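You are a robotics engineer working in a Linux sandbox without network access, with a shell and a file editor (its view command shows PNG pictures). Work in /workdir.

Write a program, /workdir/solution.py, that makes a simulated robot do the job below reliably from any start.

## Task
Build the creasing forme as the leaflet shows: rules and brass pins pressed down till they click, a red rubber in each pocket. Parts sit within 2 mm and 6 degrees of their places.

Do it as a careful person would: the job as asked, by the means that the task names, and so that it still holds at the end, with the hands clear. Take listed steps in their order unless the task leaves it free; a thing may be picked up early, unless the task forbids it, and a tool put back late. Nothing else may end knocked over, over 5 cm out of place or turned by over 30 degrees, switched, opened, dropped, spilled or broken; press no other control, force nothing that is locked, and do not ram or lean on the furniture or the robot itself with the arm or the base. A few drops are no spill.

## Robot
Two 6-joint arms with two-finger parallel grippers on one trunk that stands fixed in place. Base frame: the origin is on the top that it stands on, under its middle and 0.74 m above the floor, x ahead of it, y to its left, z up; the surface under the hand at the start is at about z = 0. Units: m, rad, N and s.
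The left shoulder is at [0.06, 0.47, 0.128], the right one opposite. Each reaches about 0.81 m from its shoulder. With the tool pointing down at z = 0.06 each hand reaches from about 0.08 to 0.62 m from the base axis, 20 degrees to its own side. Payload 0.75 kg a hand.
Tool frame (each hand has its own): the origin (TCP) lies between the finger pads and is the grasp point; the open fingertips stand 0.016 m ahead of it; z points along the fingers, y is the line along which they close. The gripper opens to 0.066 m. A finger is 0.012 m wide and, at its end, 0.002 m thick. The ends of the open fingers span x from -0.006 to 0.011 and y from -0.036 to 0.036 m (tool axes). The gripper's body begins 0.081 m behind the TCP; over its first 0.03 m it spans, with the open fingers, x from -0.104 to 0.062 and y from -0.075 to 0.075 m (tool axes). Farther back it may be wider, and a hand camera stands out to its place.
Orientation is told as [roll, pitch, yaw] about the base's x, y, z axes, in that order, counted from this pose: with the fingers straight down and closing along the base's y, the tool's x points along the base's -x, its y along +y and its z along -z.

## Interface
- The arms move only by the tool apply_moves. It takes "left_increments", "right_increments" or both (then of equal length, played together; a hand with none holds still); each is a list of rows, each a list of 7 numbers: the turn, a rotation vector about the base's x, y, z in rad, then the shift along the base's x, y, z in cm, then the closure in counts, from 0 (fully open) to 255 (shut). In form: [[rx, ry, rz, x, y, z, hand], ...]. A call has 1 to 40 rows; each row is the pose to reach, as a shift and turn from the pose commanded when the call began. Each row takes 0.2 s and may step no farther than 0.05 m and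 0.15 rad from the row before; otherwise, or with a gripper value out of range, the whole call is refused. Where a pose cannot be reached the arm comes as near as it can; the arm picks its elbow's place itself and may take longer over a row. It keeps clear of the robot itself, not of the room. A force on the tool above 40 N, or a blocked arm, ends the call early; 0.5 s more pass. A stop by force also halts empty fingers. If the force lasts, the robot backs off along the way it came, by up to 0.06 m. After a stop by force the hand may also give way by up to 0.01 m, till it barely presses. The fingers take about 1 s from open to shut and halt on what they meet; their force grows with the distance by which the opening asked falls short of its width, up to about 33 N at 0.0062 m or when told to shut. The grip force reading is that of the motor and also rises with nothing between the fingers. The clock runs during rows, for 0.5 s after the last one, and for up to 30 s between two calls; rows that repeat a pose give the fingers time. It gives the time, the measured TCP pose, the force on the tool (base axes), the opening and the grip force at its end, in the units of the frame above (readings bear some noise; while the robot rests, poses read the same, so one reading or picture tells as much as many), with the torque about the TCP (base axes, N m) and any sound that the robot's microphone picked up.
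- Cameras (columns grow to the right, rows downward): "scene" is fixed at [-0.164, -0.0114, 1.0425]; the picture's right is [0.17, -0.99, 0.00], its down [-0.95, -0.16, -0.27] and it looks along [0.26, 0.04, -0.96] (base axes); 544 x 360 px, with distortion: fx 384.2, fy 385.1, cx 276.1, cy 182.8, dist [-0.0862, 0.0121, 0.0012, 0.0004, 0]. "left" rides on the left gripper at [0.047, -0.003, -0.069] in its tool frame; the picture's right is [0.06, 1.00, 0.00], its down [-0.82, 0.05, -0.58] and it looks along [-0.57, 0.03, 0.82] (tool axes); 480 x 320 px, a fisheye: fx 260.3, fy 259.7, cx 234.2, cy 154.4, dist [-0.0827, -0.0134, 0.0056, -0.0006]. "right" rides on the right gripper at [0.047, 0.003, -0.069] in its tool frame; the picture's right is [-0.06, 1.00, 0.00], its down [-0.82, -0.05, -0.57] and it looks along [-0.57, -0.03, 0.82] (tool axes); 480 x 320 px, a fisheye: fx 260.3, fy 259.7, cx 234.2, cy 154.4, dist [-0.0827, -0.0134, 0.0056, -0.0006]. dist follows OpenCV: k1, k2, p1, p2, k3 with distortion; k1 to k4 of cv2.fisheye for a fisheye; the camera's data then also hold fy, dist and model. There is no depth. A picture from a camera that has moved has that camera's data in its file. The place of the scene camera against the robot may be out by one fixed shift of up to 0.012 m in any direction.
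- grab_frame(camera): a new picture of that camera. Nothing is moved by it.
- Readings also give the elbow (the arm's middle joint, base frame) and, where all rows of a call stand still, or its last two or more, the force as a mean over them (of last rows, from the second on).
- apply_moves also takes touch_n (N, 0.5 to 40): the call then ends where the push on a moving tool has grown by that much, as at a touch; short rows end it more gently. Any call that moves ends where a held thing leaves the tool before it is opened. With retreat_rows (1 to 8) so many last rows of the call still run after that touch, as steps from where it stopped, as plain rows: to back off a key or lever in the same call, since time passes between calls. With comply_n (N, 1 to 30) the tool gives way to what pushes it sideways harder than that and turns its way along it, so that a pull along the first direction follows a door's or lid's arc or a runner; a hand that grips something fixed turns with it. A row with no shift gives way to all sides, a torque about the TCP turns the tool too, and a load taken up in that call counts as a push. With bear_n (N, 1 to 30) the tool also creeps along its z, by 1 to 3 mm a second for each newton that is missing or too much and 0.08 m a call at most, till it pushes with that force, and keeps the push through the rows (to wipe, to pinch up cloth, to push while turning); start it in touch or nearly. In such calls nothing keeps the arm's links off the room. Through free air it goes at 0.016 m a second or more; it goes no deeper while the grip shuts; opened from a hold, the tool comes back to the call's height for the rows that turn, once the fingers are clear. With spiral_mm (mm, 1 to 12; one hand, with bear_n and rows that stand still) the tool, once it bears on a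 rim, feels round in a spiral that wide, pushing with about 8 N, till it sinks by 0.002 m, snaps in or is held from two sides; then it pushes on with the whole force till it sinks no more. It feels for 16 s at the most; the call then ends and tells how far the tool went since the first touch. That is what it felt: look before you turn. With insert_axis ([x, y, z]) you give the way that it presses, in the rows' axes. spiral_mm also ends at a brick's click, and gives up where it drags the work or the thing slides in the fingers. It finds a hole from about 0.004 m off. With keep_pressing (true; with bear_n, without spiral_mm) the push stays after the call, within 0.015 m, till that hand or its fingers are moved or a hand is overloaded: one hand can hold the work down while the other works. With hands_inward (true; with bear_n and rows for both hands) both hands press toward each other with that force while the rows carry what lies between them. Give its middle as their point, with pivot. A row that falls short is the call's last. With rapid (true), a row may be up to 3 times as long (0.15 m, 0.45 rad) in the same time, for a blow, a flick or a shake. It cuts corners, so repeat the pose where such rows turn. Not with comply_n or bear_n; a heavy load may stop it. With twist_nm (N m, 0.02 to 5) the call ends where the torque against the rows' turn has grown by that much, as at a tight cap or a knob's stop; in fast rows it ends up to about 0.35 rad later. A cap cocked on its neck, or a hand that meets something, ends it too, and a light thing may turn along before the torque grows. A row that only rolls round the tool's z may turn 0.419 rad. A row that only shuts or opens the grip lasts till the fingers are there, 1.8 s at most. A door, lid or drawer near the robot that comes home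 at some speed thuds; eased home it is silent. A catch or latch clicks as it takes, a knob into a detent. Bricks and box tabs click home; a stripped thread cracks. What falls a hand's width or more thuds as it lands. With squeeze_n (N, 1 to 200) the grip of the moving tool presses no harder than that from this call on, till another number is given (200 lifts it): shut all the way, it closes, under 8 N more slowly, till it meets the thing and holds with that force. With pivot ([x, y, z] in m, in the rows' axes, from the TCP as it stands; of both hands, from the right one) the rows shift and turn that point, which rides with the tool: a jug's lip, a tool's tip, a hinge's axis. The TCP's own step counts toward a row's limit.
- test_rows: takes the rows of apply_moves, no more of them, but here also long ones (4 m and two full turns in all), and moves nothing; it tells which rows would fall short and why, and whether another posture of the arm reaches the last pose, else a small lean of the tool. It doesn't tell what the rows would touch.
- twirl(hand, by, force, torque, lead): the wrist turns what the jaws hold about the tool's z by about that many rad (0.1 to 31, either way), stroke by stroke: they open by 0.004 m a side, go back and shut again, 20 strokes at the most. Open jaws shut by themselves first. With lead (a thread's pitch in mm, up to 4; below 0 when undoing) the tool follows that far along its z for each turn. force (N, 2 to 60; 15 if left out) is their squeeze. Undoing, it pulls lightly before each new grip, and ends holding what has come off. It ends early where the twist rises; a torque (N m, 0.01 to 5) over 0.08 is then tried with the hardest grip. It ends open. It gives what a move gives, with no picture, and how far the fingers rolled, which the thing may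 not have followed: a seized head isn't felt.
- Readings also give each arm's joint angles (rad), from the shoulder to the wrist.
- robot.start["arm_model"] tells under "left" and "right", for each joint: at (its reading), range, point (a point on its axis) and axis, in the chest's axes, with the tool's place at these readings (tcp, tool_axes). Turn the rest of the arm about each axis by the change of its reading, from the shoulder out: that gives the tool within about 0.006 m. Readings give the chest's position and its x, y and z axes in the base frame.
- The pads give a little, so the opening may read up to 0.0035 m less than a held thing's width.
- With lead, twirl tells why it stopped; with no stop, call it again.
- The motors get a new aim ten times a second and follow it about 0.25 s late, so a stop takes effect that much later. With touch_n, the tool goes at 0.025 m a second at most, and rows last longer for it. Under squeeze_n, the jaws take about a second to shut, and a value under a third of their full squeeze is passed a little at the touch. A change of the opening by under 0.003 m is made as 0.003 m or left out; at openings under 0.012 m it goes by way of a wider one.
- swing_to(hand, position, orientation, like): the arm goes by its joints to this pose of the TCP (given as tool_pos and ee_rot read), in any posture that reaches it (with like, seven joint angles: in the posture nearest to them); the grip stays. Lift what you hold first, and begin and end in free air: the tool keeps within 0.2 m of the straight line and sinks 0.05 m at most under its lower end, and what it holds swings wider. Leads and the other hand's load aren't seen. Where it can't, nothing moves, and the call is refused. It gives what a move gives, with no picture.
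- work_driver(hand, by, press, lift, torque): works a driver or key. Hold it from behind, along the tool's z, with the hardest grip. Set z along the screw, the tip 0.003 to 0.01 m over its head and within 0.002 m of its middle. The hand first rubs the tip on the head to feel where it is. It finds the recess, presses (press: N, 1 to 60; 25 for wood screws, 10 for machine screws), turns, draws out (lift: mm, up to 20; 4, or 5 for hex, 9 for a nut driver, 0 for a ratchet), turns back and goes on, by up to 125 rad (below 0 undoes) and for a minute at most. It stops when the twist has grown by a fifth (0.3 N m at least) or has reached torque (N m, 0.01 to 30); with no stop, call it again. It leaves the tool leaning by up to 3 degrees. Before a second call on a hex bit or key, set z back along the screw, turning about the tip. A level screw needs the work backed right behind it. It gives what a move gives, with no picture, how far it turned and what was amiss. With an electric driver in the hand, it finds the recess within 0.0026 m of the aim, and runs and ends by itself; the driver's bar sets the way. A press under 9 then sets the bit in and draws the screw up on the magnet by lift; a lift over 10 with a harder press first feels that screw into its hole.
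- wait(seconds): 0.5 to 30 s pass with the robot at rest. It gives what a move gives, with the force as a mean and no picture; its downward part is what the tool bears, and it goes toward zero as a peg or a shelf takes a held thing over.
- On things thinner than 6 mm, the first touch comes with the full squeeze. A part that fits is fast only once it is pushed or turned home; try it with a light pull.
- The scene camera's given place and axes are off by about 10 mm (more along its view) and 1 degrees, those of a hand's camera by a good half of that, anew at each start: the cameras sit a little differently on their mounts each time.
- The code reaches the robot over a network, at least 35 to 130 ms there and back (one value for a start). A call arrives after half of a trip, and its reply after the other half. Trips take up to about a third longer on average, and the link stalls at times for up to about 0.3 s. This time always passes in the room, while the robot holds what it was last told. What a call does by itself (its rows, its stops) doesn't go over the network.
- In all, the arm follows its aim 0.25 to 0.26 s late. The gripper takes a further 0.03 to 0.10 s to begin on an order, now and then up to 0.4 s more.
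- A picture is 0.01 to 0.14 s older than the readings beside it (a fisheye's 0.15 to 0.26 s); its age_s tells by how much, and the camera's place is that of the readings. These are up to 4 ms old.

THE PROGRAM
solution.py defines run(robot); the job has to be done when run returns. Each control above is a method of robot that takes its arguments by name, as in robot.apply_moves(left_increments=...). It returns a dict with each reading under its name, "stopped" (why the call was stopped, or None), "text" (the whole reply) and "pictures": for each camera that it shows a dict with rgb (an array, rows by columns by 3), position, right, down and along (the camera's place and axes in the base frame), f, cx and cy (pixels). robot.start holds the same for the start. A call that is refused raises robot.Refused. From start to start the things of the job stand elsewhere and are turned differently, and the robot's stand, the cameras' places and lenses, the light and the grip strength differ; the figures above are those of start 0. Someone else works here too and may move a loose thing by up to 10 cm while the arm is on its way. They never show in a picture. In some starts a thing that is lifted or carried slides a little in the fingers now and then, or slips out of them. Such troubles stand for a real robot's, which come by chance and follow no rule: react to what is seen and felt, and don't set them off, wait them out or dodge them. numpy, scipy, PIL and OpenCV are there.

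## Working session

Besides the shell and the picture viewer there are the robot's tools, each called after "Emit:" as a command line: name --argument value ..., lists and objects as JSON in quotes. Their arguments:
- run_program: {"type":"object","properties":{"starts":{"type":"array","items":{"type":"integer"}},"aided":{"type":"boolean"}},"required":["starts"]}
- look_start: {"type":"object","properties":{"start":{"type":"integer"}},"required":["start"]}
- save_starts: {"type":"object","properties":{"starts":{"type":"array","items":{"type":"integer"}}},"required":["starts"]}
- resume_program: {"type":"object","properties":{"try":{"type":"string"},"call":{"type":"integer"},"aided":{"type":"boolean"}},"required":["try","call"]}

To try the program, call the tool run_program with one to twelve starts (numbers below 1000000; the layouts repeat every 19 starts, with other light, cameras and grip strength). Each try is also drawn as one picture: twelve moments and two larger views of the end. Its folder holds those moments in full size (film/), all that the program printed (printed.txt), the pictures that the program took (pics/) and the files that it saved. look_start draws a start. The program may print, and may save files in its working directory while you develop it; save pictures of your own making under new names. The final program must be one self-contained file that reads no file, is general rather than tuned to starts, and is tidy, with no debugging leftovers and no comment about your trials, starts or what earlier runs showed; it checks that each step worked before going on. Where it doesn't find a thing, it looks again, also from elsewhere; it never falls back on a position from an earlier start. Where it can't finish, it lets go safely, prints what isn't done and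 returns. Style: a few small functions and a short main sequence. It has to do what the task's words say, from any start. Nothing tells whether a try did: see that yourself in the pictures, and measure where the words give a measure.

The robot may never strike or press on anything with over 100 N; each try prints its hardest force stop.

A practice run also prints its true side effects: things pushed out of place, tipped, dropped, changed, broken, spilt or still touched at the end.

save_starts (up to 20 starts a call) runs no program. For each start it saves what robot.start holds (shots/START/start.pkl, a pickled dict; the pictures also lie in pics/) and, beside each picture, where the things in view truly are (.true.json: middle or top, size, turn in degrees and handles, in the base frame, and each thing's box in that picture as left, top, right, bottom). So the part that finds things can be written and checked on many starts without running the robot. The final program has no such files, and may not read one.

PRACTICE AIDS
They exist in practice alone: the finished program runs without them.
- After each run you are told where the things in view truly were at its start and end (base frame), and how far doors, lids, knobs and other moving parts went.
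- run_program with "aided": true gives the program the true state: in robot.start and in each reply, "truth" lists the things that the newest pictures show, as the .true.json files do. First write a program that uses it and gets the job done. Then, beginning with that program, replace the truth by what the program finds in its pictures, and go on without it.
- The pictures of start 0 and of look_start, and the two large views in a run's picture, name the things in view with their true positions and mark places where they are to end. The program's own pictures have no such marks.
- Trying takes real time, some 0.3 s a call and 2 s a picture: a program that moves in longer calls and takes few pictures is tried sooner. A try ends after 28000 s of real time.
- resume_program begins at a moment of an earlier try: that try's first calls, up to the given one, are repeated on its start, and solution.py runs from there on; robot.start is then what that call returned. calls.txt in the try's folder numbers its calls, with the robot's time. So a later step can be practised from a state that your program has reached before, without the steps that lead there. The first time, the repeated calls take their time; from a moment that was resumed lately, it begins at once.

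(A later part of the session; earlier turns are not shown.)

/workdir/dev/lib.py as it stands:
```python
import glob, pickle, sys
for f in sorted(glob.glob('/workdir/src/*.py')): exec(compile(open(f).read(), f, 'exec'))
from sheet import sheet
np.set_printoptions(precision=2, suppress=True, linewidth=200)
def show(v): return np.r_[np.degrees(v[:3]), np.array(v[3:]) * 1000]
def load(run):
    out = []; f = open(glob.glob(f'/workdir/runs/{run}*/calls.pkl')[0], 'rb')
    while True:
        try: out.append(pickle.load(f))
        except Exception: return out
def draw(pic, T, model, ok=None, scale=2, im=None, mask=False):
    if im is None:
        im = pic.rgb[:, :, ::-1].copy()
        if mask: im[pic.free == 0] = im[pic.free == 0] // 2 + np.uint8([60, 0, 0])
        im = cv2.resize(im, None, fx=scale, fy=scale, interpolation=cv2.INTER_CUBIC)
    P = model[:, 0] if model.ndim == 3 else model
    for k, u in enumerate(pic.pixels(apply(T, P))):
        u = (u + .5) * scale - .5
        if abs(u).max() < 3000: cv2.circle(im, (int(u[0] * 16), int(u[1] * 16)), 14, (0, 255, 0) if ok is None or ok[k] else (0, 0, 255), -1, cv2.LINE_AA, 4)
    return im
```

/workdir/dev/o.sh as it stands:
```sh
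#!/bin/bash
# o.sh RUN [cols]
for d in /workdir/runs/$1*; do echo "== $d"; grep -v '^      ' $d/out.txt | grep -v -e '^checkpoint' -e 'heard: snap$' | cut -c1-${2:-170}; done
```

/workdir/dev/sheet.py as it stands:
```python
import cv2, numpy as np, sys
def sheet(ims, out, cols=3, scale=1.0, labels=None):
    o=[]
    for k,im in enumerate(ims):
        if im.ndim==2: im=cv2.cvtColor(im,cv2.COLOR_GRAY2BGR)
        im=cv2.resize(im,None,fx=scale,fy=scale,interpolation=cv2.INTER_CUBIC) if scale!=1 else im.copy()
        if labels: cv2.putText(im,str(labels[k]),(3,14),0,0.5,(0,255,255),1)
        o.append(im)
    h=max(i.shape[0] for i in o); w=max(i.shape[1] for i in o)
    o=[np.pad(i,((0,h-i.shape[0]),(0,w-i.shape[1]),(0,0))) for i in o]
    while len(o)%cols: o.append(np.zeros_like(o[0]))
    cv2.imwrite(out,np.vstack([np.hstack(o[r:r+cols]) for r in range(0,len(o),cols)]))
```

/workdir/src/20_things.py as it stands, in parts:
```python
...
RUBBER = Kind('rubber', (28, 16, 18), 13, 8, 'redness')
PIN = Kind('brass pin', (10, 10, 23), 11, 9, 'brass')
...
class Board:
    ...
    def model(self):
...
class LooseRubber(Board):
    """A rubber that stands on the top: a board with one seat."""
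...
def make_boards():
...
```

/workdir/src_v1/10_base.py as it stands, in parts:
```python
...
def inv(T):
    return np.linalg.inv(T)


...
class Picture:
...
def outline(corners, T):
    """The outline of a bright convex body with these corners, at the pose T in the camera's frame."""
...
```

```bash
cd /workdir && dev/o.sh 024_start1 160 | head -150
```

```text
== /workdir/runs/024_start1
survey forme 782 1.00 0.91 [714] [  1.18  -4.06 -88.07 188.78   1.5   18.81]
fingers 170 0.9550561797752809 [ 0.35  0.03 -0.22 -7.42 -2.04  3.1 ]
offsets [ 0.49 -0.22 -0.33  4.12 -0.54  1.09] [164.63  19.37] -88.27565370775176 [0.54 0.95 0.17 2.39 1.36 0.33]
survey forme 707 0.99 0.95 [671] [  3.95   0.09 -89.05 192.69  29.75  22.63]
fingers 117 0.6573033707865169 [ 0.02  0.18  1.1  -8.45 -2.86 -5.13]
offsets [ 1.36  0.57  0.47  2.65 -3.01 -0.3 ] [165.13  -1.28] -91.83941514188959 [1.95 2.72 0.73 1.08 1.33 1.21]
survey rack of long rules 251 0.70 0.92 [231, 128] [  0.44  -0.01 -55.57 218.43 313.42  24.19]
long rule [('left', 0.9, 0, array([60.,  0.]))] 51.6
  pick long rule [-0.02 -0.21  0.1   0.41  0.31  0.43] opening 0.0
TROUBLE the long rule was not gripped
survey rack of long rules 249 0.70 0.94 [233, 129] [  0.37  -0.25 -55.62 218.41 313.46  24.17]
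long rule [('left', 0.9, 0, array([60.,  0.]))] 73.9
  pick long rule [ 0.11 -0.19  0.35 -0.04  0.43 -0.12] opening 0.0
TROUBLE the long rule was not gripped
survey rack of long rules 228 0.64 0.94 [213, 113] [  0.15  -0.62 -55.65 218.35 312.97  23.9 ]
long rule [('left', 0.9, 0, array([60.,  0.]))] 96.0
  pick long rule [ 0.17  0.1   0.11  0.57 -0.22  0.11] opening 0.0
TROUBLE the long rule was not gripped
survey rack of long rules 229 0.64 0.91 [208, 121] [  0.12  -0.5  -55.71 217.99 313.08  23.88]
long rule [('left', 0.9, 0, array([60.,  0.]))] 118.7
  pick long rule [-0.03  0.39  0.1  -1.11 -0.48 -0.32] opening 0.0
TROUBLE the long rule was not gripped
survey rack of long rules 205 0.57 0.90 [183, 103] [  0.2   -0.51 -55.66 218.07 313.02  23.79]
   not rack of short rules that is the other rack
survey rack of short rules 255 0.70 0.94 [105, 240] [  -0.09   -0.22  -66.17  238.22 -310.21   19.56]
medium rule [('right', 4.7, 35, array([ 30., -85.]))] 149.7
  pick medium rule [-0.07 -0.   -0.19 -0.9  -0.46 -1.56] opening 0.0016
  hold 9 [ 0.    0.   -0.    0.12 -0.    0.03] medium [0.081, -0.021, 0.052] y-90 t1 [0.04, 0.064] dz19.6
  enter 0 4 q2 2.13 miss [-0.73  0.75 -0.09] foot [-0.25 -0.32 -0.01  0.19 -0.11 -2.5 ] medium [0.09, -0.02, 0.027] y-90 t2 [0.014, 0.04] dz19.2
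  pushed 23.3 sunk 11.4  medium [0.09, -0.02, 0.018] y-90 t2 [0.005, 0.031] dz19.8
  placed  medium [0.09, -0.02, 0.018] y-90 t0 [0.006, 0.03] dz67.0
  home [-0.64 -0.18  0.23  1.2   0.18 -0.84]
  press 8 snap [1.8, 10.7, 16.0] medium [0.09, -0.02, 0.017] y-90 t0 [0.005, 0.028] dz28.5
  CLICKED
medium rule [('right', 2.3, 20, array([-70.,  85.]))] 208.2
  pick medium rule [-0.15  0.29 -0.57  0.29  0.57 -0.31] opening 0.0016
  hold 8 [-0.    0.    0.    0.05 -0.    0.31] medium [0.268, 0.08, 0.051] y-90 t0 [0.039, 0.063] dz21.9
  enter 0 4 q2 1.18 miss [ 0.07  0.72 -0.38] foot [ 0.3  -0.47  0.45  4.2   5.56  1.19] medium [0.255, 0.084, 0.03] y-90 t3 [0.017, 0.043] dz21.0
  pushed 5.9 sunk 0.3  medium [0.259, 0.079, 0.029] y-90 t0 [0.017, 0.04] dz20.8
  tamp [ 0.15  0.3   0.18 -0.89 -0.44 -0.28] medium [0.264, 0.079, 0.029] y-90 t1 [0.017, 0.04] dz21.0
  hold 8 [-0.    0.    0.    0.22  0.    0.  ] medium [0.269, 0.079, 0.053] y-90 t0 [0.041, 0.064] dz19.9
  enter 1 4 q2 1.18 miss [-0.2   0.11  1.49] foot [-0.1  -0.78  0.29  3.43  1.87  1.06] medium [0.258, 0.083, 0.03] y-90 t3 [0.017, 0.043] dz21.6
  pushed 5.9 sunk 0.2  medium [0.261, 0.079, 0.029] y-90 t0 [0.017, 0.04] dz20.4
  tamp [ 0.06  0.23 -0.03 -1.02  0.2  -0.27] medium [0.263, 0.079, 0.029] y-90 t0 [0.017, 0.04] dz21.3
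  hold 8 [-0.   -0.    0.   -0.09  0.   -0.  ] medium [0.267, 0.079, 0.049] y-90 t0 [0.037, 0.061] dz20.8
  enter 2 4 q2 1.18 miss [-0.22  0.1  -0.19] foot [-0.78  0.35 -0.53 -3.42 -5.78 -0.05] medium [0.266, 0.076, 0.029] y-91 t1 [0.017, 0.041] dz20.4
  pushed 23.3 sunk 12.2  medium [0.26, 0.08, 0.017] y-90 t1 [0.005, 0.028] dz21.0
  placed snap medium [0.26, 0.08, 0.017] y-90 t0 [0.005, 0.028] dz67.8
medium rule [('right', 2.0, 10, array([-70.,  47.]))] 307.1
  pick medium rule [-0.06 -0.   -0.   -0.23  1.    0.57] opening 0.0016
  hold 8 [-0.    0.    0.    0.12 -0.    0.45] medium [0.23, 0.08, 0.052] y-90 t0 [0.041, 0.064] dz21.6
  enter 0 3 q2 1.00 miss [-0.56 -0.16  0.62] foot [ 0.22 -0.94  0.38  4.51  3.1   0.33] medium [0.219, 0.084, 0.029] y-90 t1 [0.017, 0.041] dz21.2
  pushed 5.5 sunk 12.0 snap medium [0.222, 0.08, 0.017] y-90 t0 [0.005, 0.028] dz21.3
  placed snap medium [0.222, 0.08, 0.017] y-90 t0 [0.005, 0.028] dz67.9
medium rule [('right', 0.1, 0, array([ 30., -47.]))] 344.4
  pick medium rule [-0.19 -0.19  0.   -0.73 -0.17  0.13] opening 0.0016
  hold 16 [-0.   -0.    0.   -0.24  0.    1.09] medium [0.118, -0.019, 0.05] y-90 t0 [0.039, 0.062] dz20.0
  enter 0 4 q2 1.52 miss [-0.4   0.56 -0.78] foot [ 0.06 -0.79  0.13  3.62  1.47  1.17] medium [0.127, -0.016, 0.03] y-90 t2 [0.017, 0.042] dz18.6
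  pushed 5.5 sunk 11.3 snap medium [0.128, -0.02, 0.017] y-90 t0 [0.005, 0.028] dz19.5
  placed snap medium [0.128, -0.02, 0.017] y-90 t0 [0.005, 0.028] dz64.7
short rule [('right', 0.3, 0, array([-20.,  47.]))] 379.5
  pick short rule [ 0.    0.11 -0.37 -0.23 -1.1  -0.8 ] opening 0.0016
  hold 12 [ 0.    0.    0.    1.46 -0.    1.85] short  [0.23, 0.033, 0.051] y-90 t1 [0.039, 0.062] dz18.2
  enter 0 4 q2 1.12 miss [-0.67  0.6   1.47] foot [ 0.03 -1.38  0.05  4.15  2.04  1.47] short  [0.22, 0.035, 0.029] y-90 t1 [0.017, 0.041] dz18.6
  pushed 5.9 sunk -1.3  short  [0.221, 0.032, 0.029] y-90 t1 [0.017, 0.041] dz18.6
  tamp [ 0.14  0.01  0.39 -0.85 -0.53  1.05] short  [0.225, 0.03, 0.029] y-90 t0 [0.017, 0.04] dz18.2
  hold 16 [ 0.   -0.   -0.    0.57  0.    0.  ] short  [0.231, 0.031, 0.053] y-90 t0 [0.041, 0.064] dz17.6
  enter 1 4 q2 1.12 miss [ 0.13 -0.4   0.48] foot [-0.09 -0.78  0.53  4.24  5.3   0.27] short  [0.217, 0.034, 0.029] y-90 t1 [0.017, 0.041] dz18.4
  pushed 5.9 sunk -0.0  short  [0.219, 0.031, 0.029] y-90 t0 [0.017, 0.04] dz17.7
  tamp [-0.17  0.21 -0.1  -0.36 -0.81 -0.09] short  [0.226, 0.03, 0.029] y-90 t0 [0.017, 0.04] dz18.3
  hold 16 [ 0.   -0.   -0.    0.06  0.    0.  ] short  [0.229, 0.03, 0.052] y-90 t0 [0.04, 0.063] dz18.0
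  enter 2 4 q2 1.13 miss [ 0.09  0.39 -0.46] foot [-0.7  -0.07 -0.54 -3.55 -6.16  0.05] short  [0.228, 0.026, 0.029] y-91 t1 [0.017, 0.041] dz17.4
  pushed 5.9 sunk -0.1  short  [0.226, 0.028, 0.029] y-91 t1 [0.017, 0.041] dz18.2
  tamp [-0.28 -0.3  -0.3  -0.47 -0.99 -0.27] short  [0.226, 0.029, 0.029] y-90 t0 [0.017, 0.04] dz17.7
  hold 16 [ 0.   -0.   -0.   -0.23  0.    0.  ] short  [0.229, 0.03, 0.05] y-90 t0 [0.039, 0.062] dz18.4
  enter 3 4 q2 1.12 miss [1.57 0.73 0.47] foot [ 0.22  0.01 -0.    0.55 -0.28 -7.7 ] short  [0.222, 0.03, 0.021] y-90 t3 [0.009, 0.034] dz17.8
  pushed 23.3 sunk 11.6  short  [0.222, 0.03, 0.017] y-90 t2 [0.005, 0.029] dz17.9
  placed  short  [0.222, 0.03, 0.018] y-90 t0 [0.006, 0.03] dz58.2
  home [ 0.02 -0.13  0.04  0.43  0.65  0.88]
  press 8 snap [-3.5, -13.9, 10.1] short  [0.222, 0.03, 0.017] y-90 t0 [0.005, 0.028] dz29.2
  CLICKED
short rule [('right', 0.1, 0, array([-20., -47.]))] 499.1
  pick short rule [-0.35  0.03  0.2  -0.36  0.46 -0.13] opening 0.0016
  hold 8 [ 0.   -0.   -0.    0.04  0.    0.3 ] short  [0.12, 0.034, 0.047] y-90 t3 [0.035, 0.06] dz22.8
  enter 0 4 q2 1.25 miss [-0.2   0.11  0.51] foot [ 0.36 -2.04  0.03  5.44  1.19  3.39] short  [0.127, 0.038, 0.03] y-90 t7 [0.017, 0.044] dz22.5
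  pushed 5.9 sunk -0.3  short  [0.128, 0.033, 0.027] y-90 t5 [0.014, 0.041] dz21.7
  tamp [-0.37 -0.2   0.01  0.75 -0.47  1.38] short  [0.126, 0.033, 0.029] y-90 t0 [0.017, 0.04] dz20.0
  hold 16 [ 0.   -0.   -0.    2.17  0.    0.  ] short  [0.118, 0.033, 0.053] y-90 t1 [0.041, 0.065] dz20.5
  enter 1 4 q2 1.26 miss [0.33 0.02 2.07] foot [ 0.04 -1.27  0.42  4.3   1.83  0.67] short  [0.126, 0.034, 0.03] y-90 t5 [0.017, 0.043] dz19.7
  pushed 5.9 sunk -0.6  short  [0.127, 0.033, 0.03] y-90 t4 [0.017, 0.043] dz20.7
  tamp [-0.82  0.03 -0.12  0.26 -1.   -0.35] short  [0.126, 0.03, 0.029] y-90 t2 [0.017, 0.041] dz20.6
  hold 8 [-0.   -0.    0.   -0.35  0.    0.  ] short  [0.12, 0.031, 0.053] y-90 t1 [0.041, 0.065] dz19.6
  enter 2 4 q2 1.26 miss [0.41 0.63 0.14] foot [-0.43 -0.12 -0.45 -0.54 -4.66 -0.53] short  [0.133, 0.029, 0.029] y-91 t1 [0.017, 0.04] dz19.7
  pushed 5.9 sunk 0.4  short  [0.13, 0.031, 0.029] y-91 t0 [0.017, 0.04] dz19.6
  tamp [-0.08  0.08  0.19 -1.22  0.39 -0.59] short  [0.125, 0.029, 0.029] y-90 t0 [0.017, 0.04] dz19.8
  hold 16 [-0.   -0.    0.    0.13  0.    0.  ] short  [0.119, 0.029, 0.051] y-90 t0 [0.04, 0.063] dz20.5
  enter 3 4 q2 1.27 miss [-0.1  -1.42 -2.05] foot [-0.21 -0.24 -0.19 -2.05 -2.53 -0.03] short  [0.131, 0.028, 0.029] y-90 t1 [0.017, 0.041] dz19.8
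  pushed 5.9 sunk 0.3  short  [0.131, 0.029, 0.029] y-90 t0 [0.017, 0.04] dz19.3
  tamp [ 0.04  0.04  0.13 -1.66 -0.04 -0.46] short  [0.125, 0.028, 0.029] y-90 t0 [0.017, 0.04] dz19.2
  hold 16 [-0.   -0.    0.   -0.11  0.    0.  ] short  [0.12, 0.031, 0.054] y-90 t0 [0.042, 0.065] dz19.7
  enter 4 4 q2 1.26 miss [ 0.59  0.03 -0.96] foot [ 0.07 -1.47  0.1   4.17  2.48  0.65] short  [0.126, 0.034, 0.029] y-90 t2 [0.017, 0.042] dz19.7
  pushed 5.9 sunk 0.4  short  [0.128, 0.031, 0.028] y-90 t1 [0.016, 0.04] dz19.6
  tamp [ 0.07  0.34 -0.03 -1.26  0.29 -0.04] short  [0.125, 0.029, 0.029] y-90 t1 [0.017, 0.04] dz19.2
  hold 16 [-0.  -0.   0.   0.1  0.   0. ] short  [0.12, 0.03, 0.053] y-90 t1 [0.041, 0.064] dz19.1
  enter 5 4 q2 1.25 miss [-0.54 -1.24 -0.25] foot [-0.33 -0.83 -0.08  2.3   2.44  0.56] short  [0.126, 0.032, 0.029] y-90 t3 [0.017, 0.042] dz19.7
  pushed 5.9 sunk -0.2  short  [0.127, 0.03, 0.029] y-90 t2 [0.017, 0.041] dz19.6
  tamp [-0.53 -0.22 -0.12  0.61 -1.48 -0.49] short  [0.127, 0.03, 0.029] y-90 t0 [0.017, 0.04] dz18.6
  hold 16 [-0.   -0.    0.   -0.18  0.    0.  ] short  [0.119, 0.03, 0.052] y-90 t1 [0.04, 0.064] dz19.2
  enter 6 4 q2 1.26 miss [ 0.07  0.69 -1.57] foot [-0.61 -0.48 -0.24 -0.91 -5.69 -0.06] short  [0.134, 0.029, 0.029] y-91 t1 [0.017, 0.04] dz19.3
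  pushed 5.9 sunk -0.0  short  [0.132, 0.03, 0.029] y-90 t0 [0.017, 0.04] dz19.2
  tamp [-0.42  0.19 -0.24 -1.   -0.08 -0.15] short  [0.125, 0.029, 0.029] y-90 t0 [0.017, 0.04] dz18.5
  hold 16 [ 0.   -0.    0.   -0.02  0.    0.  ] short  [0.118, 0.031, 0.055] y-90 t0 [0.043, 0.066] dz18.5
  enter 7 4 q2 1.25 miss [ 0.64  0.31 -2.24] foot [-0.32  0.13 -0.03 -0.32 -0.11 -5.13] short  [0.128, 0.03, 0.024] y-90 t0 [0.012, 0.035] dz18.6
  pushed 5.5 sunk 12.3 snap short  [0.128, 0.03, 0.017] y-90 t0 [0.005, 0.028] dz18.3
  placed snap short  [0.128, 0.03, 0.017] y-90 t0 [0.005, 0.028] dz62.7
short rule [('right', 0.1, 0, array([80., 47.]))] 701.3
  pick short rule [-0.13  0.19  0.38 -0.38 -0.42 -0.16] opening 0.0016
  hold 16 [-0.    0.    0.    1.46 -0.    1.56] short  [0.232, -0.069, 0.052] y-90 t0 [0.04, 0.063] dz19.5
  enter 0 4 q2 1.66 miss [ 0.23  0.1  -0.64] foot [-0.06  0.08  0.11 -0.6   0.14 -4.46] short  [0.222, -0.07, 0.023] y-90 t1 [0.011, 0.035] dz19.4
  pushed 9.2 sunk 10.0 snap short  [0.222, -0.07, 0.017] y-90 t0 [0.005, 0.029] dz19.7
  placed snap short  [0.222, -0.07, 0.017] y-90 t0 [0.005, 0.028] dz65.1
short rule [('right', 0.1, 0, array([ 80., -47.]))] 734.8
  pick short rule [0.25 0.19 0.06 0.25 0.77 0.2 ] opening 0.0016
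  hold 8 [ 0.   -0.   -0.    0.41 -0.    3.06] short  [0.118, -0.067, 0.052] y-90 t1 [0.04, 0.064] dz18.8
  enter 0 4 q2 1.78 miss [ 0.1   0.52 -0.42] foot [ 0.33 -0.7  -0.29  0.74 -0.7   3.09] short  [0.129, -0.068, 0.03] y-90 t4 [0.017, 0.042] dz19.1
  pushed 9.8 sunk 4.9  short  [0.128, -0.07, 0.022] y-90 t4 [0.009, 0.035] dz18.9
  tamp [ 0.09  0.   -0.2  -0.62  0.71  1.33] short  [0.124, -0.069, 0.029] y-90 t0 [0.017, 0.04] dz18.0
  hold 14 [ 0.    0.    0.    1.23 -0.    0.  ] short  [0.12, -0.068, 0.051] y-90 t0 [0.04, 0.063] dz18.3
  enter 1 4 q2 1.78 miss [ 0.17 -1.14  0.71] foot [-0.06 -0.22  0.52  0.55  0.48 -0.79] short  [0.128, -0.07, 0.028] y-90 t0 [0.016, 0.04] dz18.5
  pushed 5.5 sunk 11.9 snap short  [0.128, -0.07, 0.017] y-90 t0 [0.005, 0.028] dz18.0
  placed snap short  [0.128, -0.07, 0.017] y-90 t0 [0.005, 0.028] dz63.1
rubber 71 0.74 [   0.36    0.1    28.32   24.33 -107.97   15.23]
rubber [('right', 3.2, 0, array([-70.,   0.]))] 804.2
  pick rubber [ 0.08  0.14 -0.32  0.67  0.2   0.01] opening 0.0146
  hold 52 [-0.    0.    0.   -0.    0.    2.74] ejecti [0.17, 0.083, 0.065] y-90 t0 [0.056, 0.074] dz14.9
  tamp [ 0.   -0.23 -0.19  1.85 -0.38 -0.9 ] ejecti [0.198, 0.079, 0.026] y-90 t0 [0.017, 0.035] dz15.2
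  hold 48 [ 0.   -0.   -0.   -0.42  0.   -0.  ] ejecti [0.176, 0.08, 0.051] y-90 t0 [0.042, 0.06] dz14.6
  enter 0 2 q2 0.83 miss [-0.8   0.45  0.2 ] foot [ 0.3  -0.24 -0.21  3.54 -1.63  0.06] ejecti [0.178, 0.078, 0.026] y-90 t0 [0.017, 0.035] dz15.8
  pushed 5.9 sunk 0.0  ejecti [0.178, 0.078, 0.026] y-90 t0 [0.017, 0.035] dz15.5
  tamp [-0.2  -0.01 -0.08  0.93 -1.76  0.02] ejecti [0.198, 0.078, 0.026] y-90 t0 [0.017, 0.035] dz15.4
  hold 47 [-0.   -0.   -0.    0.01  0.   -0.  ] ejecti [0.175, 0.079, 0.05] y-90 t0 [0.041, 0.059] dz14.9
  enter 1 2 q2 0.81 miss [-2.57 -0.27  3.64] foot [-0.07  0.21  0.66  0.33  0.   -5.05] ejecti [0.175, 0.08, 0.021] y-90 t0 [0.012, 0.03] dz15.4
  pushed 5.9 sunk 5.4  ejecti [0.175, 0.08, 0.021] y-90 t0 [0.012, 0.03] dz15.0
  placed  ejecti [0.175, 0.08, 0.021] y-90 t0 [0.012, 0.03] dz55.0
rubber 73 0.76 [   0.36    0.1    39.32   69.35 -215.28   16.45]
rubber [('right', 0.0, 0, array([-20.,   0.]))] 880.9
  pick rubber [-0.01  0.02  0.05  0.46 -0.03  0.14] opening 0.0146
  hold 53 [-0.    0.   -0.   -0.    0.    1.14] ejecti [0.176, 0.031, 0.064] y-90 t0 [0.055, 0.073] dz17.5
  tamp [-0.1  -0.31 -0.22  0.34 -1.14 -0.91] ejecti [0.197, 0.029, 0.026] y-91 t0 [0.017, 0.035] dz17.2
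```

```bash
cd /workdir && tail -32 runs/024_start1/out.txt | cut -c1-150; dev/o.sh 024_start3 150 | grep -v -e '^  hold' -e '^  tamp' -e pushed | head -40;  dev/o.sh 024_start8 150 | grep -v -e '^  hold' -e '^  tamp' -e placed
```

```text
  placed  ejecti [0.175, -0.07, 0.021] y-90 t0 [0.012, 0.03] dz58.3
checkpoint 886
brass pin [('left', 2.1, 20, array([100., -88.]))] 146.8
      sight rack of long rules 121 0.78 [-3.49 -2.62 -0.28  0.06 -1.54 -0.17]
      sight rack of long rules 82 0.68 [-0.19 -0.26 -0.11 -0.7  -0.27 -0.98]
      sight rack of long rules 27 0.42 [-0.15 -0.03  0.32 -0.15 -0.13  0.68]
TROUBLE the rack of long rules was not seen
checkpoint 894
survey rack of long rules 208 0.58 0.88 [183, 148] [  0.22  -0.39 -55.58 218.22 314.18  23.7 ]
brass pin [('left', 2.3, 20, array([100., -88.]))] 1036.5
      sight rack of long rules 65 0.94 [-1.42 -2.14  0.09 -5.26  4.47 11.73]
      sight rack of long rules 73 0.94 [ 0.1  -0.01  0.22  0.7   0.96 -0.97]
      sight rack of long rules 65 0.88 [-0.23 -0.17  0.39 -0.13  0.58 -0.52]
      sight rack of long rules 56 0.79 [ 0.02 -0.04  0.19  0.38  0.32 -0.6 ]
  pick brass pin [-0.08  0.   -0.2  -0.21 -0.09 -0.6 ] opening 0.0087
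      sight forme 64 0.98 [-0.34  0.18 -0.31 -2.15 -3.76  1.05]
      sight forme 63 0.94 [ 0.21  0.23 -0.11 -0.04 -0.69  0.73]
  hold 2 [-0.   -0.38  0.   -0.05 -0.   -0.48] -
      sight forme 84 0.95 [-0.03 -0.11  0.48  4.04 -0.13 -1.9 ]
      sight forme 69 0.92 [-0.06 -0.05  0.02 -0.23 -0.5  -0.22]
      sight forme 65 0.90 [-0.01 -0.1   0.08  0.04 -0.62  0.56]
      sight forme 71 0.95 [-0.   -0.01 -0.09 -0.31  0.21  0.08]
      sight forme 22 0.41 [ 0.05 -0.03 -0.   -0.78 -0.49 -0.31]
LOST? 0.0087 []
      sight forme 65 1.00 [ 0.26  0.22 -0.46 -3.98  1.24  0.99]
      sight forme 65 0.96 [ 0.02  0.09 -0.1   0.6   0.04 -0.19]
  hold 4 [-0.    1.14  0.    0.07 -0.   -0.34] -
      sight forme 79 0.92 [-0.15 -0.28  0.32  3.28 -1.3  -0.91]
      sight forme 66 0.94 [-0.03 -0.01  0.18  0.52 -0.06 -0.85]
      sight forme 64 0.90 [-0.09  0.06  0.01 -0.1  -0.28  0.64]
      sight forme 23 0.39 [ 0.05 -0.03 -0.03 -0.86 -0.82 -0.  ]
TROUBLE the forme was not seen
== /workdir/runs/024_start3
survey forme 742 0.99 0.97 [722] [ -0.38   2.56  94.28 161.79  30.69  18.38]
fingers 174 0.9775280898876404 [-0.51  0.06 -0.58 -6.76  1.    2.84]
offsets [-0.16 -0.5  -0.04 -1.94  2.02 -3.84] [172.44  40.33] 91.31028799587837 [1.43 1.4  0.92 2.09 0.44 0.6 ]
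survey forme 760 0.99 0.96 [732] [ -0.8   -1.3   92.61 174.32  45.6   14.23]
fingers 170 0.9550561797752809 [-0.15 -0.16  0.1  -6.19  1.52  4.6 ]
offsets [-0.33 -0.71 -0.46  1.6   1.9   2.53] [168.    43.79] 89.93733454747367 [0.52 0.65 1.25 1.76 1.44 0.4 ]
survey rack of long rules 231 0.63 0.84 [194, 125] [   2.39   -4.91   57.43  145.22 -245.99   14.55]
long rule [('right', 0.1, 0, array([0., 0.])), ('left', 0.1, 0, array([60.,  0.]))] 51.2
  pick long rule [-0.39  0.73 -0.83  0.32  0.55 -0.86] opening 0.0016
  enter 0 4 q2 1.18 miss [ 0.32 -0.52 -0.5 ] foot [ 0.28 -0.43  0.36  0.87  0.11 -1.12] long c [0.176, 0.04, 0.027] y-90 t2 [0.015, 0.04] dz17.6
  enter 1 4 q2 1.18 miss [-0.52  0.59  0.22] foot [ 0.28 -0.8  -0.54  9.02 -1.88 -0.27] long c [0.184, 0.038, 0.029] y-91 t0 [0.017, 0.04] dz15.8
  enter 2 4 q2 1.18 miss [ 0.83  0.3  -0.08] foot [  0.62   1.34   0.97 -15.02   3.16  -0.44] long c [0.16, 0.043, 0.029] y-89 t0 [0.017, 0.04] dz14.8
  enter 3 4 q2 1.17 miss [-0.29  0.32 -0.63] foot [-0.44  1.11  0.24 -9.38  0.26 -5.65] long c [0.166, 0.04, 0.023] y-90 t10 [0.005, 0.042] dz15.4
  enter 4 4 q2 1.18 miss [ 0.33  1.06 -0.63] foot [ 0.34 -1.2  -0.57 10.22 -1.26 -1.37] long c [0.183, 0.039, 0.029] y-91 t0 [0.017, 0.04] dz14.4
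  placed  long c [0.175, 0.04, 0.018] y-90 t1 [0.006, 0.03] dz59.2
  pick long rule [-0.2  -0.19  0.28  0.35 -0.61 -0.32] opening 0.0016
  enter 0 4 q2 1.90 miss [ 0.47 -0.12 -0.08] foot [-0.17 -0.38 -0.17  0.41  0.17 -5.19] long c [0.175, 0.1, 0.023] y-90 t1 [0.011, 0.035] dz17.2
  placed  long c [0.175, 0.1, 0.018] y-90 t1 [0.006, 0.03] dz61.8
  home [-0.28 -0.    0.17 -0.3  -0.64 -1.08]
  press 8 snap [-0.6, 3.3, 11.9] long c [0.175, 0.1, 0.017] y-90 t0 [0.005, 0.028] dz29.3
  CLICKED
long rule [('right', 0.1, 0, array([0., 0.]))] 197.5
  pick long rule [-0.18 -0.25 -0.4   0.    0.98 -1.14] opening 0.0016
  enter 0 4 q2 1.16 miss [-0.98 -0.04  0.87] foot [ 0.19 -0.05  0.26  1.09  0.71 -0.62] long c [0.176, 0.041, 0.028] y-90 t1 [0.016, 0.04] dz18.2
  enter 1 4 q2 1.16 miss [-0.31 -0.35 -0.16] foot [ 0.4  -1.1  -0.34 12.27 -0.26 -0.16] long c [0.187, 0.04, 0.029] y-90 t0 [0.017, 0.04] dz17.2
  enter 2 4 q2 1.17 miss [-0.58  0.57 -0.37] foot [  0.11   1.04   0.46 -11.6    1.    -0.06] long c [0.164, 0.041, 0.029] y-90 t0 [0.017, 0.04] dz16.
  enter 3 4 q2 1.18 miss [-0.12  0.88 -0.8 ] foot [ -0.15   1.19   0.58 -10.17   0.09  -5.  ] long c [0.165, 0.04, 0.024] y-90 t8 [0.007, 0.042] dz16.
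  enter 4 4 q2 1.16 miss [-1.04  1.1  -1.8 ] foot [ 0.27 -1.05 -0.16  8.68 -0.5  -0.15] long c [0.184, 0.039, 0.029] y-90 t0 [0.017, 0.04] dz16.1
  enter 5 4 q2 1.17 miss [-0.11  1.96 -1.77] foot [ 0.17 -1.   -0.67  8.11 -0.19 -0.55] long c [0.183, 0.04, 0.028] y-91 t1 [0.016, 0.04] dz15.5
  enter 6 4 q2 1.18 miss [-0.32  0.29  0.37] foot [  0.88   1.06   0.82 -12.36   3.17  -0.14] long c [0.163, 0.043, 0.029] y-89 t1 [0.017, 0.04] dz14.
  enter 7 4 q2 1.17 miss [-0.09  0.46 -0.25] foot [ 0.74  0.5   0.39 -5.35  3.1  -0.24] long c [0.17, 0.043, 0.029] y-90 t0 [0.017, 0.04] dz13.7
LOST? 0.0016 [([0.175, 0.1, 0.017], -90.0, 0, [0.005, 0.028]), ([0.17, 0.043, 0.049], -89.0, 0, [0.038, 0.061]), ([0.143, -0.223, 0.022], 57.0, 0, [0.
  enter 0 4 q2 1.18 miss [0.29 0.17 0.62] foot [ 0.36 -1.04 -0.18  9.14 -2.07  0.37] long c [0.184, 0.038, 0.029] y-90 t0 [0.017, 0.041] dz14.1
  enter 1 4 q2 1.16 miss [-0.1  -1.11  0.11] foot [ 0.1  -1.01 -0.05  8.28 -0.09 -0.33] long c [0.183, 0.04, 0.029] y-90 t0 [0.017, 0.041] dz13.5
  enter 2 4 q2 1.19 miss [-0.39 -0.24  0.89] foot [ 0.43  0.39 -0.13 -0.53 -0.08 -5.74] long c [0.175, 0.04, 0.023] y-90 t0 [0.011, 0.034] dz13.5
  enter 3 4 q2 1.18 miss [-0.28  0.5  -1.15] foot [ 0.21  0.34  0.21 -4.24  0.41 -3.39] long c [0.171, 0.04, 0.026] y-90 t5 [0.01, 0.041] dz12.5
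  enter 4 4 q2 1.18 miss [0.13 0.38 0.  ] foot [ 0.75 -1.28 -0.65 10.77 -0.78 -0.1 ] long c [0.185, 0.039, 0.029] y-91 t1 [0.017, 0.04] dz13.1
  enter 5 4 q2 1.18 miss [-0.1   0.78 -1.17] foot [ 0.69 -1.05 -0.65 10.1  -0.5  -0.42] long c [0.185, 0.039, 0.029] y-91 t1 [0.017, 0.04] dz11.5
  enter 6 4 q2 1.19 miss [-0.91  0.23 -1.14] foot [  0.53   0.89   0.56 -10.98   1.76  -0.76] long c [0.162, 0.041, 0.029] y-90 t0 [0.017, 0.04] dz11.
== /workdir/runs/024_start8
survey forme 724 0.99 0.95 [690] [  1.99  -2.75 -88.86 179.64  -2.43  10.15]
fingers 175 0.9831460674157303 [-0.81 -0.29 -0.28  0.46  2.5  -5.28]
offsets [-1.64 -0.23  0.04  3.16  1.88 -2.38] [172.66   6.42] -89.71530528994018 [0.5  2.44 0.71 2.26 0.83 0.94]
survey forme 747 1.00 0.95 [712] [ -0.24   2.68 -91.43 171.66  11.94  27.42]
fingers 163 0.9157303370786517 [ 0.59  0.1  -0.1  -7.42  6.13  7.45]
offsets [-0.15  0.1  -0.11 -1.75  0.99 -0.59] [178.96   9.13] -91.00949806888046 [0.55 1.39 0.25 1.83 1.05 0.4 ]
survey rack of short rules 256 0.71 0.94 [150, 241] [  -0.33   -0.41 -121.66  265.39 -302.36   18.56]
   not rack of long rules that is the other rack
survey rack of long rules 47 0.13 0.37 [17, 10] [  1.29  -1.82 -39.91 514.68 -83.56  20.6 ]
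   not rack of long rules the rack of long rules is not where it seemed to be
survey rack of short rules 50 0.13 0.51 [16, 25] [  1.35  -0.06 -51.39 677.15  60.29 -10.24]
   not rack of long rules the rack of short rules is not where it seemed to be
survey rack of long rules 265 0.72 0.92 [244, 140] [  0.48   0.4  -64.03 201.52 309.49  18.52]
long rule [('left', 0.4, 0, array([60.,  0.]))] 67.8
  pick long rule [ 0.03 -0.07 -0.15  0.25 -0.37  0.4 ] opening 0.0016
  enter 0 3 q2 1.09 miss [-0.8   0.56  0.08] foot [-0.41 -1.35  0.16  9.94  0.1   0.76] long c [0.186, -0.05, 0.028] y-90 t1 [0.016, 0.041] dz20.1
  pushed 5.9 sunk 0.6  long c [0.177, -0.05, 0.027] y-90 t3 [0.013, 0.04] dz19.7
  enter 1 3 q2 1.09 miss [-0.82  0.42 -1.2 ] foot [ -0.73   0.89  -0.78 -11.55  -2.96  -0.14] long c [0.165, -0.053, 0.029] y-91 t0 [0.017, 0.04] dz18
  pushed 5.5 sunk 12.4 snap long c [0.175, -0.05, 0.017] y-90 t0 [0.005, 0.028] dz18.9
long rule [('left', 0.1, 0, array([0., 0.]))] 129.7
  pick long rule [-0.23 -0.17  0.02  0.03 -1.17  0.36] opening 0.0016
  enter 0 4 q2 1.46 miss [ 0.17  0.25 -0.42] foot [ 0.07 -0.11 -0.38 -1.27 -0.12 -3.93] long c [0.175, 0.01, 0.023] y-90 t0 [0.011, 0.035] dz20.4
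  pushed 9.2 sunk 9.5 snap long c [0.175, 0.01, 0.017] y-90 t0 [0.005, 0.028] dz20.6
long rule [('left', 0.1, 0, array([-40.,   0.]))] 159.6
  pick long rule [ 0.14  0.04  0.06 -0.54  0.58  0.42] opening 0.0016
  enter 0 4 q2 1.66 miss [0.34 0.06 1.66] foot [ 0.05 -0.42 -0.02  0.2  -0.07 -4.75] long c [0.175, 0.05, 0.024] y-90 t0 [0.012, 0.035] dz19.2
  pushed 5.5 sunk 11.5 snap long c [0.175, 0.05, 0.017] y-90 t0 [0.005, 0.028] dz19.0
long rule [('left', 0.6, 0, array([-100.,    0.]))] 188.9
  pick long rule [-0.31 -0.02 -0.05  0.26 -0.35  0.21] opening 0.0016
  enter 0 4 q2 1.91 miss [0.93 0.11 0.17] foot [ 0.27 -0.24 -0.23 -0.03 -0.   -4.23] long c [0.175, 0.11, 0.024] y-90 t0 [0.012, 0.035] dz19.2
  pushed 5.5 sunk 11.1 snap long c [0.175, 0.11, 0.017] y-90 t0 [0.005, 0.029] dz19.1
medium rule [('right', 2.5, 20, array([ 30., -85.]))] 57.7
  pick medium rule [ 0.26  0.36  0.41 -0.08  0.26  0.3 ] opening 0.0016
  enter 0 4 q2 1.93 miss [ 0.14 -0.27  0.89] foot [ 0.03 -0.01  0.18 -0.02  0.18 -5.83] medium [0.09, -0.02, 0.023] y-90 t0 [0.011, 0.035] dz21.2
  pushed 9.2 sunk 12.6 snap medium [0.09, -0.02, 0.017] y-90 t0 [0.005, 0.028] dz20.5
medium rule [('right', 2.2, 20, array([-70.,  85.]))] 255.3
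  pick medium rule [ 0.36 -0.58  0.27 -0.57  0.56  0.23] opening 0.0016
  enter 0 4 q2 1.21 miss [-0.1   0.12  0.19] foot [ 0.04  0.27  0.01 -0.4  -0.31 -3.09] medium [0.26, 0.08, 0.024] y-90 t1 [0.012, 0.036] dz20.6
  pushed 9.2 sunk 9.7 snap medium [0.26, 0.08, 0.017] y-90 t0 [0.005, 0.028] dz21.2
medium rule [('right', 1.5, 10, array([-70.,  47.]))] 288.2
  pick medium rule [-0.17 -0.05  0.23  0.13  0.08 -0.85] opening 0.0016
    * 310.9 stopped in row 12 (right hand): the force on the tool passed its limit at 40 N (the readings are from after the stop); the commanded pose 
LOST? 0.0016 [([0.09, -0.02, 0.017], -90.0, 0, [0.005, 0.028]), ([0.26, 0.08, 0.017], -90.0, 0, [0.005, 0.028]), ([0.211, 0.082, 0.029], -89.0, 1, [0.
    * 323.2 stopped in row 12 (right hand): the force on the tool passed its limit at 40 N (the readings are from after the stop); the commanded pose 
TROUBLE stopped in row 12 (right hand): the force on the tool passed its limit at 40 N (the readings are from after the stop); the commanded pose is n
```

```bash
cd /workdir && cat dev/seq.py dev/zoom.py
```

```text
"""seq.py RUN FROM TO [cols scale] -> v/a.png with the hand pictures taken in calls FROM..TO"""
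import sys; sys.path.insert(0,'/workdir/dev')
from lib import *
L=[x for x in load(sys.argv[1]) if x[0]!='note']
ims=[];lab=[]
for i,(n,k,r) in enumerate(L):
    if n=='grab_frame' and int(sys.argv[2])<=i<=int(sys.argv[3]):
        ims.append(r['pictures'][k['camera']]['rgb'][:,:,::-1]); lab.append(i)
cols=int(sys.argv[4]) if len(sys.argv)>4 else 3; sc=float(sys.argv[5]) if len(sys.argv)>5 else 1
sheet(ims,'/workdir/v/a.png',cols,sc,lab); print(lab)
"""zoom.py RUN i j k ... -> v/a.png: zoomed hand pictures with the held part's and the board's model"""
import sys; sys.path.insert(0,'/workdir/dev')
from lib import *
forme,racks=make_boards(); B={b.name:b for b in [forme]+racks+[LooseRubber()]}; K={k.name:k for k in RULES+[PIN,RUBBER]}
want=[int(a) for a in sys.argv[2:]]; i=-1; ims=[]; lab=[]
for n,k,r in load(sys.argv[1]):
    if n!='note': i+=1
    if n=='grab_frame': pic=Picture(r['pictures'][k['camera']])
    if n=='note' and k['what']=='sight' and i in want:
        b=B[k['board']]
        for s,f in zip(b.seats,k['full']): s.full=f
        T=k['fit']['pose']; im=draw(pic,T,outline(RUBBER.corners,T) if b.name=='rubber' else b.model(),None,5)
        if k['load']:
            H=inv(k['camera'])@k['held']; m=outline(K[k['load']].corners,H); im=draw(pic,H,m,np.zeros(len(m),bool),5,im)
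        ims.append(im[350:850,980:1360]); lab.append(i)
sheet(ims,'/workdir/v/a.png',4,1,lab)
```

```bash
cd /workdir && python3 dev/seq.py 024_start1 26 42 3 1
```

```text
[26, 28, 30, 32, 34, 36, 38]
```

View /workdir/v/a.png

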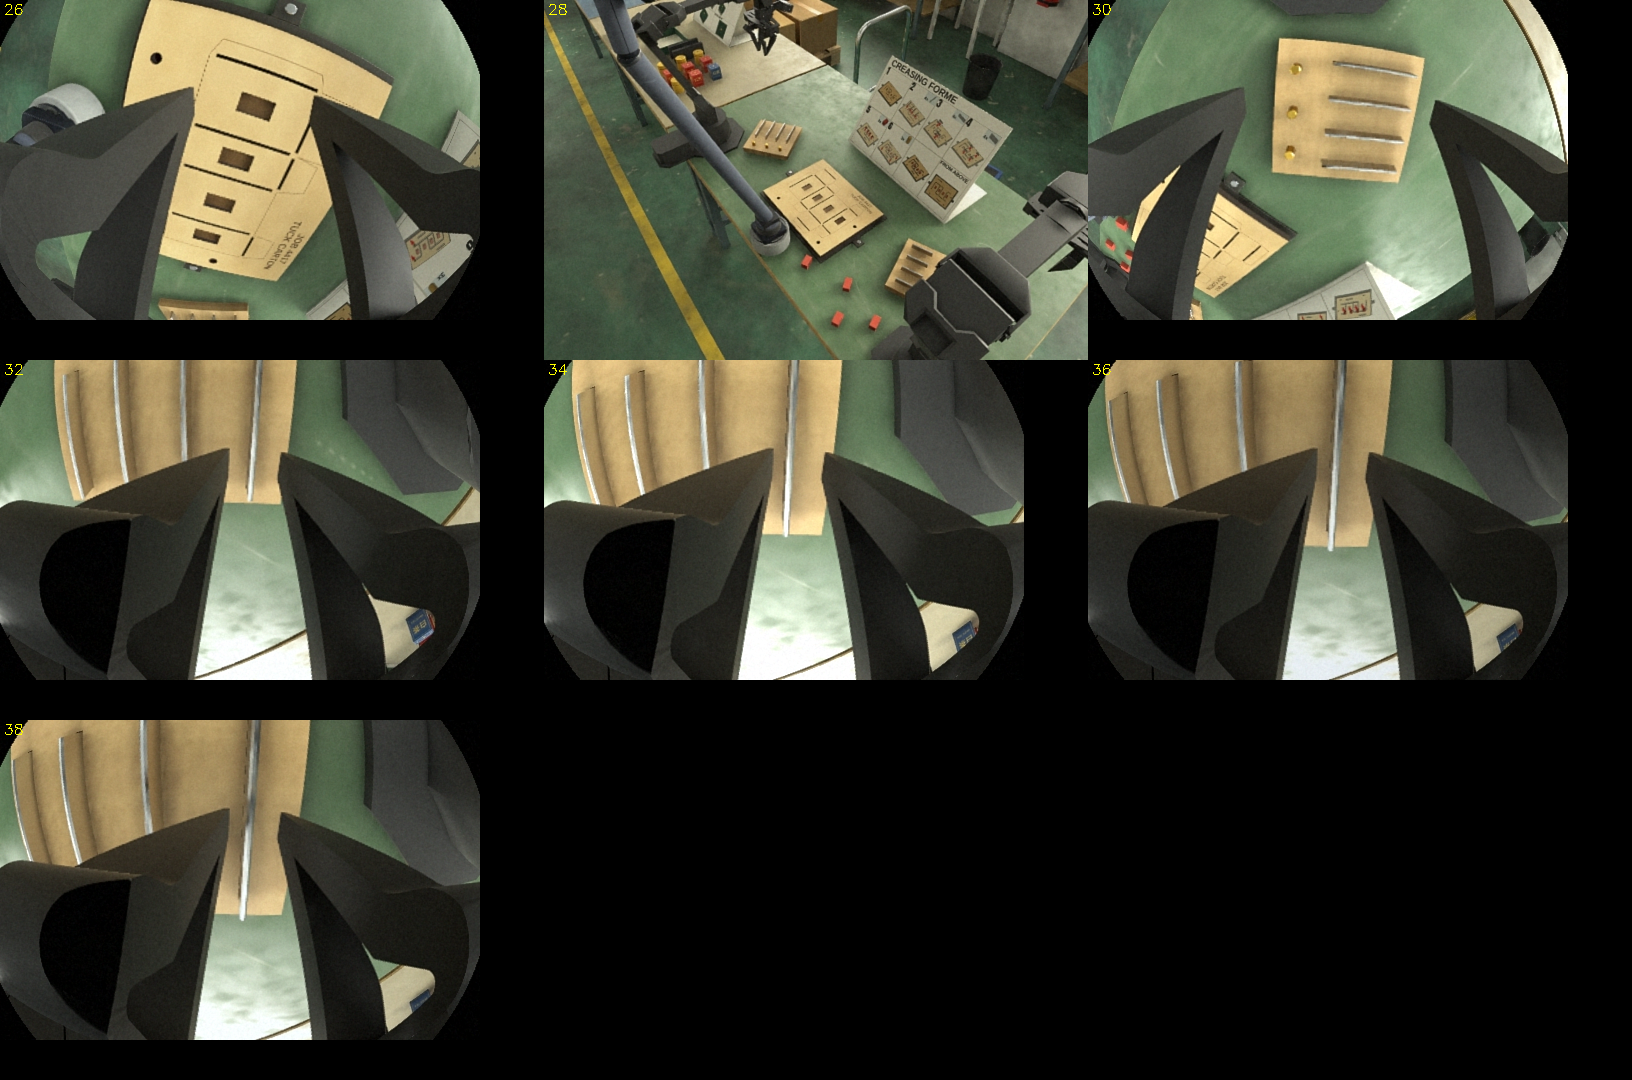

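```bash
cd /workdir && sed -n 1,28p runs/024_start1/out.txt | cut -c1-130; cat > /tmp/a.py <<'EOF'
import sys; sys.path.insert(0,'/workdir/dev')
from lib import *
L=[x for x in load('024_start1') if x[0]!='note']
for i in range(36,44):
    n,k,r=L[i]
    if n=='apply_moves': print(i,{a:b for a,b in k.items() if 'incr' not in a},len(k.get('left_increments',[])),k['left_increments'][-1][-1],r['clock'],r['left_tool_pos'],r['left_opening'],r['left_grasp_force'],[ (t['centre'],t['foot_top_z']) for t in r.get('truth',[]) if 'long c' in t['name']][:1])
EOF
python3 /tmp/a.py
```

```text
survey forme 782 1.00 0.91 [714] [  1.18  -4.06 -88.07 188.78   1.5   18.81]
fingers 170 0.9550561797752809 [ 0.35  0.03 -0.22 -7.42 -2.04  3.1 ]
      sight forme 494 0.99 [ 0.28 -0.23 -0.34  5.04 -0.92  0.78]
      sight forme 462 1.00 [-0.16 -0.12 -0.09 -2.9   2.41  0.09]
      sight forme 486 1.00 [-0.07  0.28 -0.02  4.11 -1.97 -0.06]
      sight forme 670 1.00 [ 0.13 -0.08 -0.53 -0.48  0.17  1.05]
offsets [ 0.49 -0.22 -0.33  4.12 -0.54  1.09] [164.63  19.37] -88.27565370775176 [0.54 0.95 0.17 2.39 1.36 0.33]
survey forme 707 0.99 0.95 [671] [  3.95   0.09 -89.05 192.69  29.75  22.63]
fingers 117 0.6573033707865169 [ 0.02  0.18  1.1  -8.45 -2.86 -5.13]
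      sight forme 482 1.00 [-0.06 -0.28  0.45  3.45  3.    1.18]
      sight forme 500 1.00 [ 0.48  0.6   0.04 -1.08  0.26 -0.03]
      sight forme 502 1.00 [-0.41 -1.08 -0.13  1.47 -1.64  0.15]
      sight forme 541 1.00 [ 0.06  0.43  0.2  -1.6  -0.16  1.86]
offsets [ 1.36  0.57  0.47  2.65 -3.01 -0.3 ] [165.13  -1.28] -91.83941514188959 [1.95 2.72 0.73 1.08 1.33 1.21]
checkpoint 26
survey rack of long rules 251 0.70 0.92 [231, 128] [  0.44  -0.01 -55.57 218.43 313.42  24.19]
long rule [('left', 0.9, 0, array([60.,  0.]))] 51.6
      sight rack of long rules 191 0.95 [ 0.74 -0.23  0.02  3.57 -2.61 -0.13]
      sight rack of long rules 149 0.89 [-0.28  0.02 -0.03  0.26 -1.3  -0.48]
      sight rack of long rules 131 0.89 [ 0.29 -0.3  -0.23 -0.29 -0.67  0.44]
      sight rack of long rules 119 0.88 [-0.11 -0.14  0.07  0.65 -0.18 -0.29]
  pick long rule [-0.02 -0.21  0.1   0.41  0.31  0.43] opening 0.0
TROUBLE the long rule was not gripped
checkpoint 41
survey rack of long rules 249 0.70 0.94 [233, 129] [  0.37  -0.25 -55.62 218.41 313.46  24.17]
long rule [('left', 0.9, 0, array([60.,  0.]))] 73.9
      sight rack of long rules 176 0.88 [ 0.7  -0.46 -0.14  3.26 -2.63 -0.29]
      sight rack of long rules 141 0.78 [ 0.   -0.2  -0.09  0.28 -1.01  0.13]
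37 {} 3 189 62.2 [0.2033, 0.3875, 0.0508] 0.0169 0.1 [([0.202, 0.383, 0.022], [0.01, 0.033])]
39 {'squeeze_n': 200} 2 255 63.7 [0.2032, 0.3876, 0.0505] 0.0 25.4 [([0.202, 0.383, 0.022], [0.01, 0.033])]
40 {} 2 216 65.4 [0.2032, 0.3876, 0.0504] 0.01 0.1 [([0.202, 0.383, 0.022], [0.01, 0.033])]
41 {} 6 216 67.2 [0.2028, 0.3886, 0.0949] 0.01 0.0 [([0.202, 0.383, 0.022], [0.01, 0.033])]
42 {} 11 216 70.1 [0.2988, 0.4851, 0.2434] 0.01 0.0 [([0.202, 0.383, 0.022], [0.01, 0.033])]
```

```bash
cd /workdir && cat > dev/fitv.py <<'EOF'
"""fitv.py RUN i j k ... -> v/a.png: whole hand pictures with the board's fitted model"""
import sys; sys.path.insert(0,'/workdir/dev')
from lib import *
forme,racks=make_boards(); B={b.name:b for b in [forme]+racks+[LooseRubber()]}; K={k.name:k for k in RULES+[PIN,RUBBER]}
want=[int(a) for a in sys.argv[2:]]; i=-1; ims=[]; lab=[]; c=0
for n,k,r in load(sys.argv[1]):
    if n!='note': i+=1
    if n=='grab_frame': pic=Picture(r['pictures'][k['camera']])
    if n=='note' and k['what']=='sight':
      if not want: print(i,k['board'],k['fit']['hits'].sum(),round(k['fit']['share'],2),k['load'])
      if i in want:
        b=B[k['board']]
        for s,f in zip(b.seats,k['full']): s.full=f
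        T=k['fit']['pose']; im=draw(pic,T,outline(RUBBER.corners,T) if b.name=='rubber' else b.model(),None if b.name=='rubber' else k['fit']['hits'],2)
        if k['load']:
            H=inv(k['camera'])@k['held']; m=outline(K[k['load']].corners,H); im=draw(pic,H,m,np.zeros(len(m),bool),2,im)
        ims.append(im); lab.append(i)
if want: sheet(ims,'/workdir/v/a.png',2,1,lab)
EOF
python3 dev/fitv.py 024_start1 | tail -24; python3 dev/fitv.py 024_start1 32 38 891 893
```

```text
874 forme 202 0.98 rubber
876 forme 208 1.0 rubber
878 forme 207 0.98 rubber
880 forme 170 0.97 rubber
889 rack of long rules 121 0.78 None
891 rack of long rules 82 0.68 None
893 rack of long rules 27 0.42 None
900 rack of long rules 65 0.94 None
902 rack of long rules 73 0.94 None
904 rack of long rules 65 0.88 None
906 rack of long rules 56 0.79 None
910 forme 64 0.98 brass pin
912 forme 63 0.94 brass pin
914 forme 84 0.95 brass pin
916 forme 69 0.92 brass pin
918 forme 65 0.9 brass pin
920 forme 71 0.95 brass pin
922 forme 22 0.41 brass pin
925 forme 65 1.0 brass pin
927 forme 65 0.96 brass pin
929 forme 79 0.92 brass pin
931 forme 66 0.94 brass pin
933 forme 64 0.9 brass pin
935 forme 23 0.39 brass pin
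```

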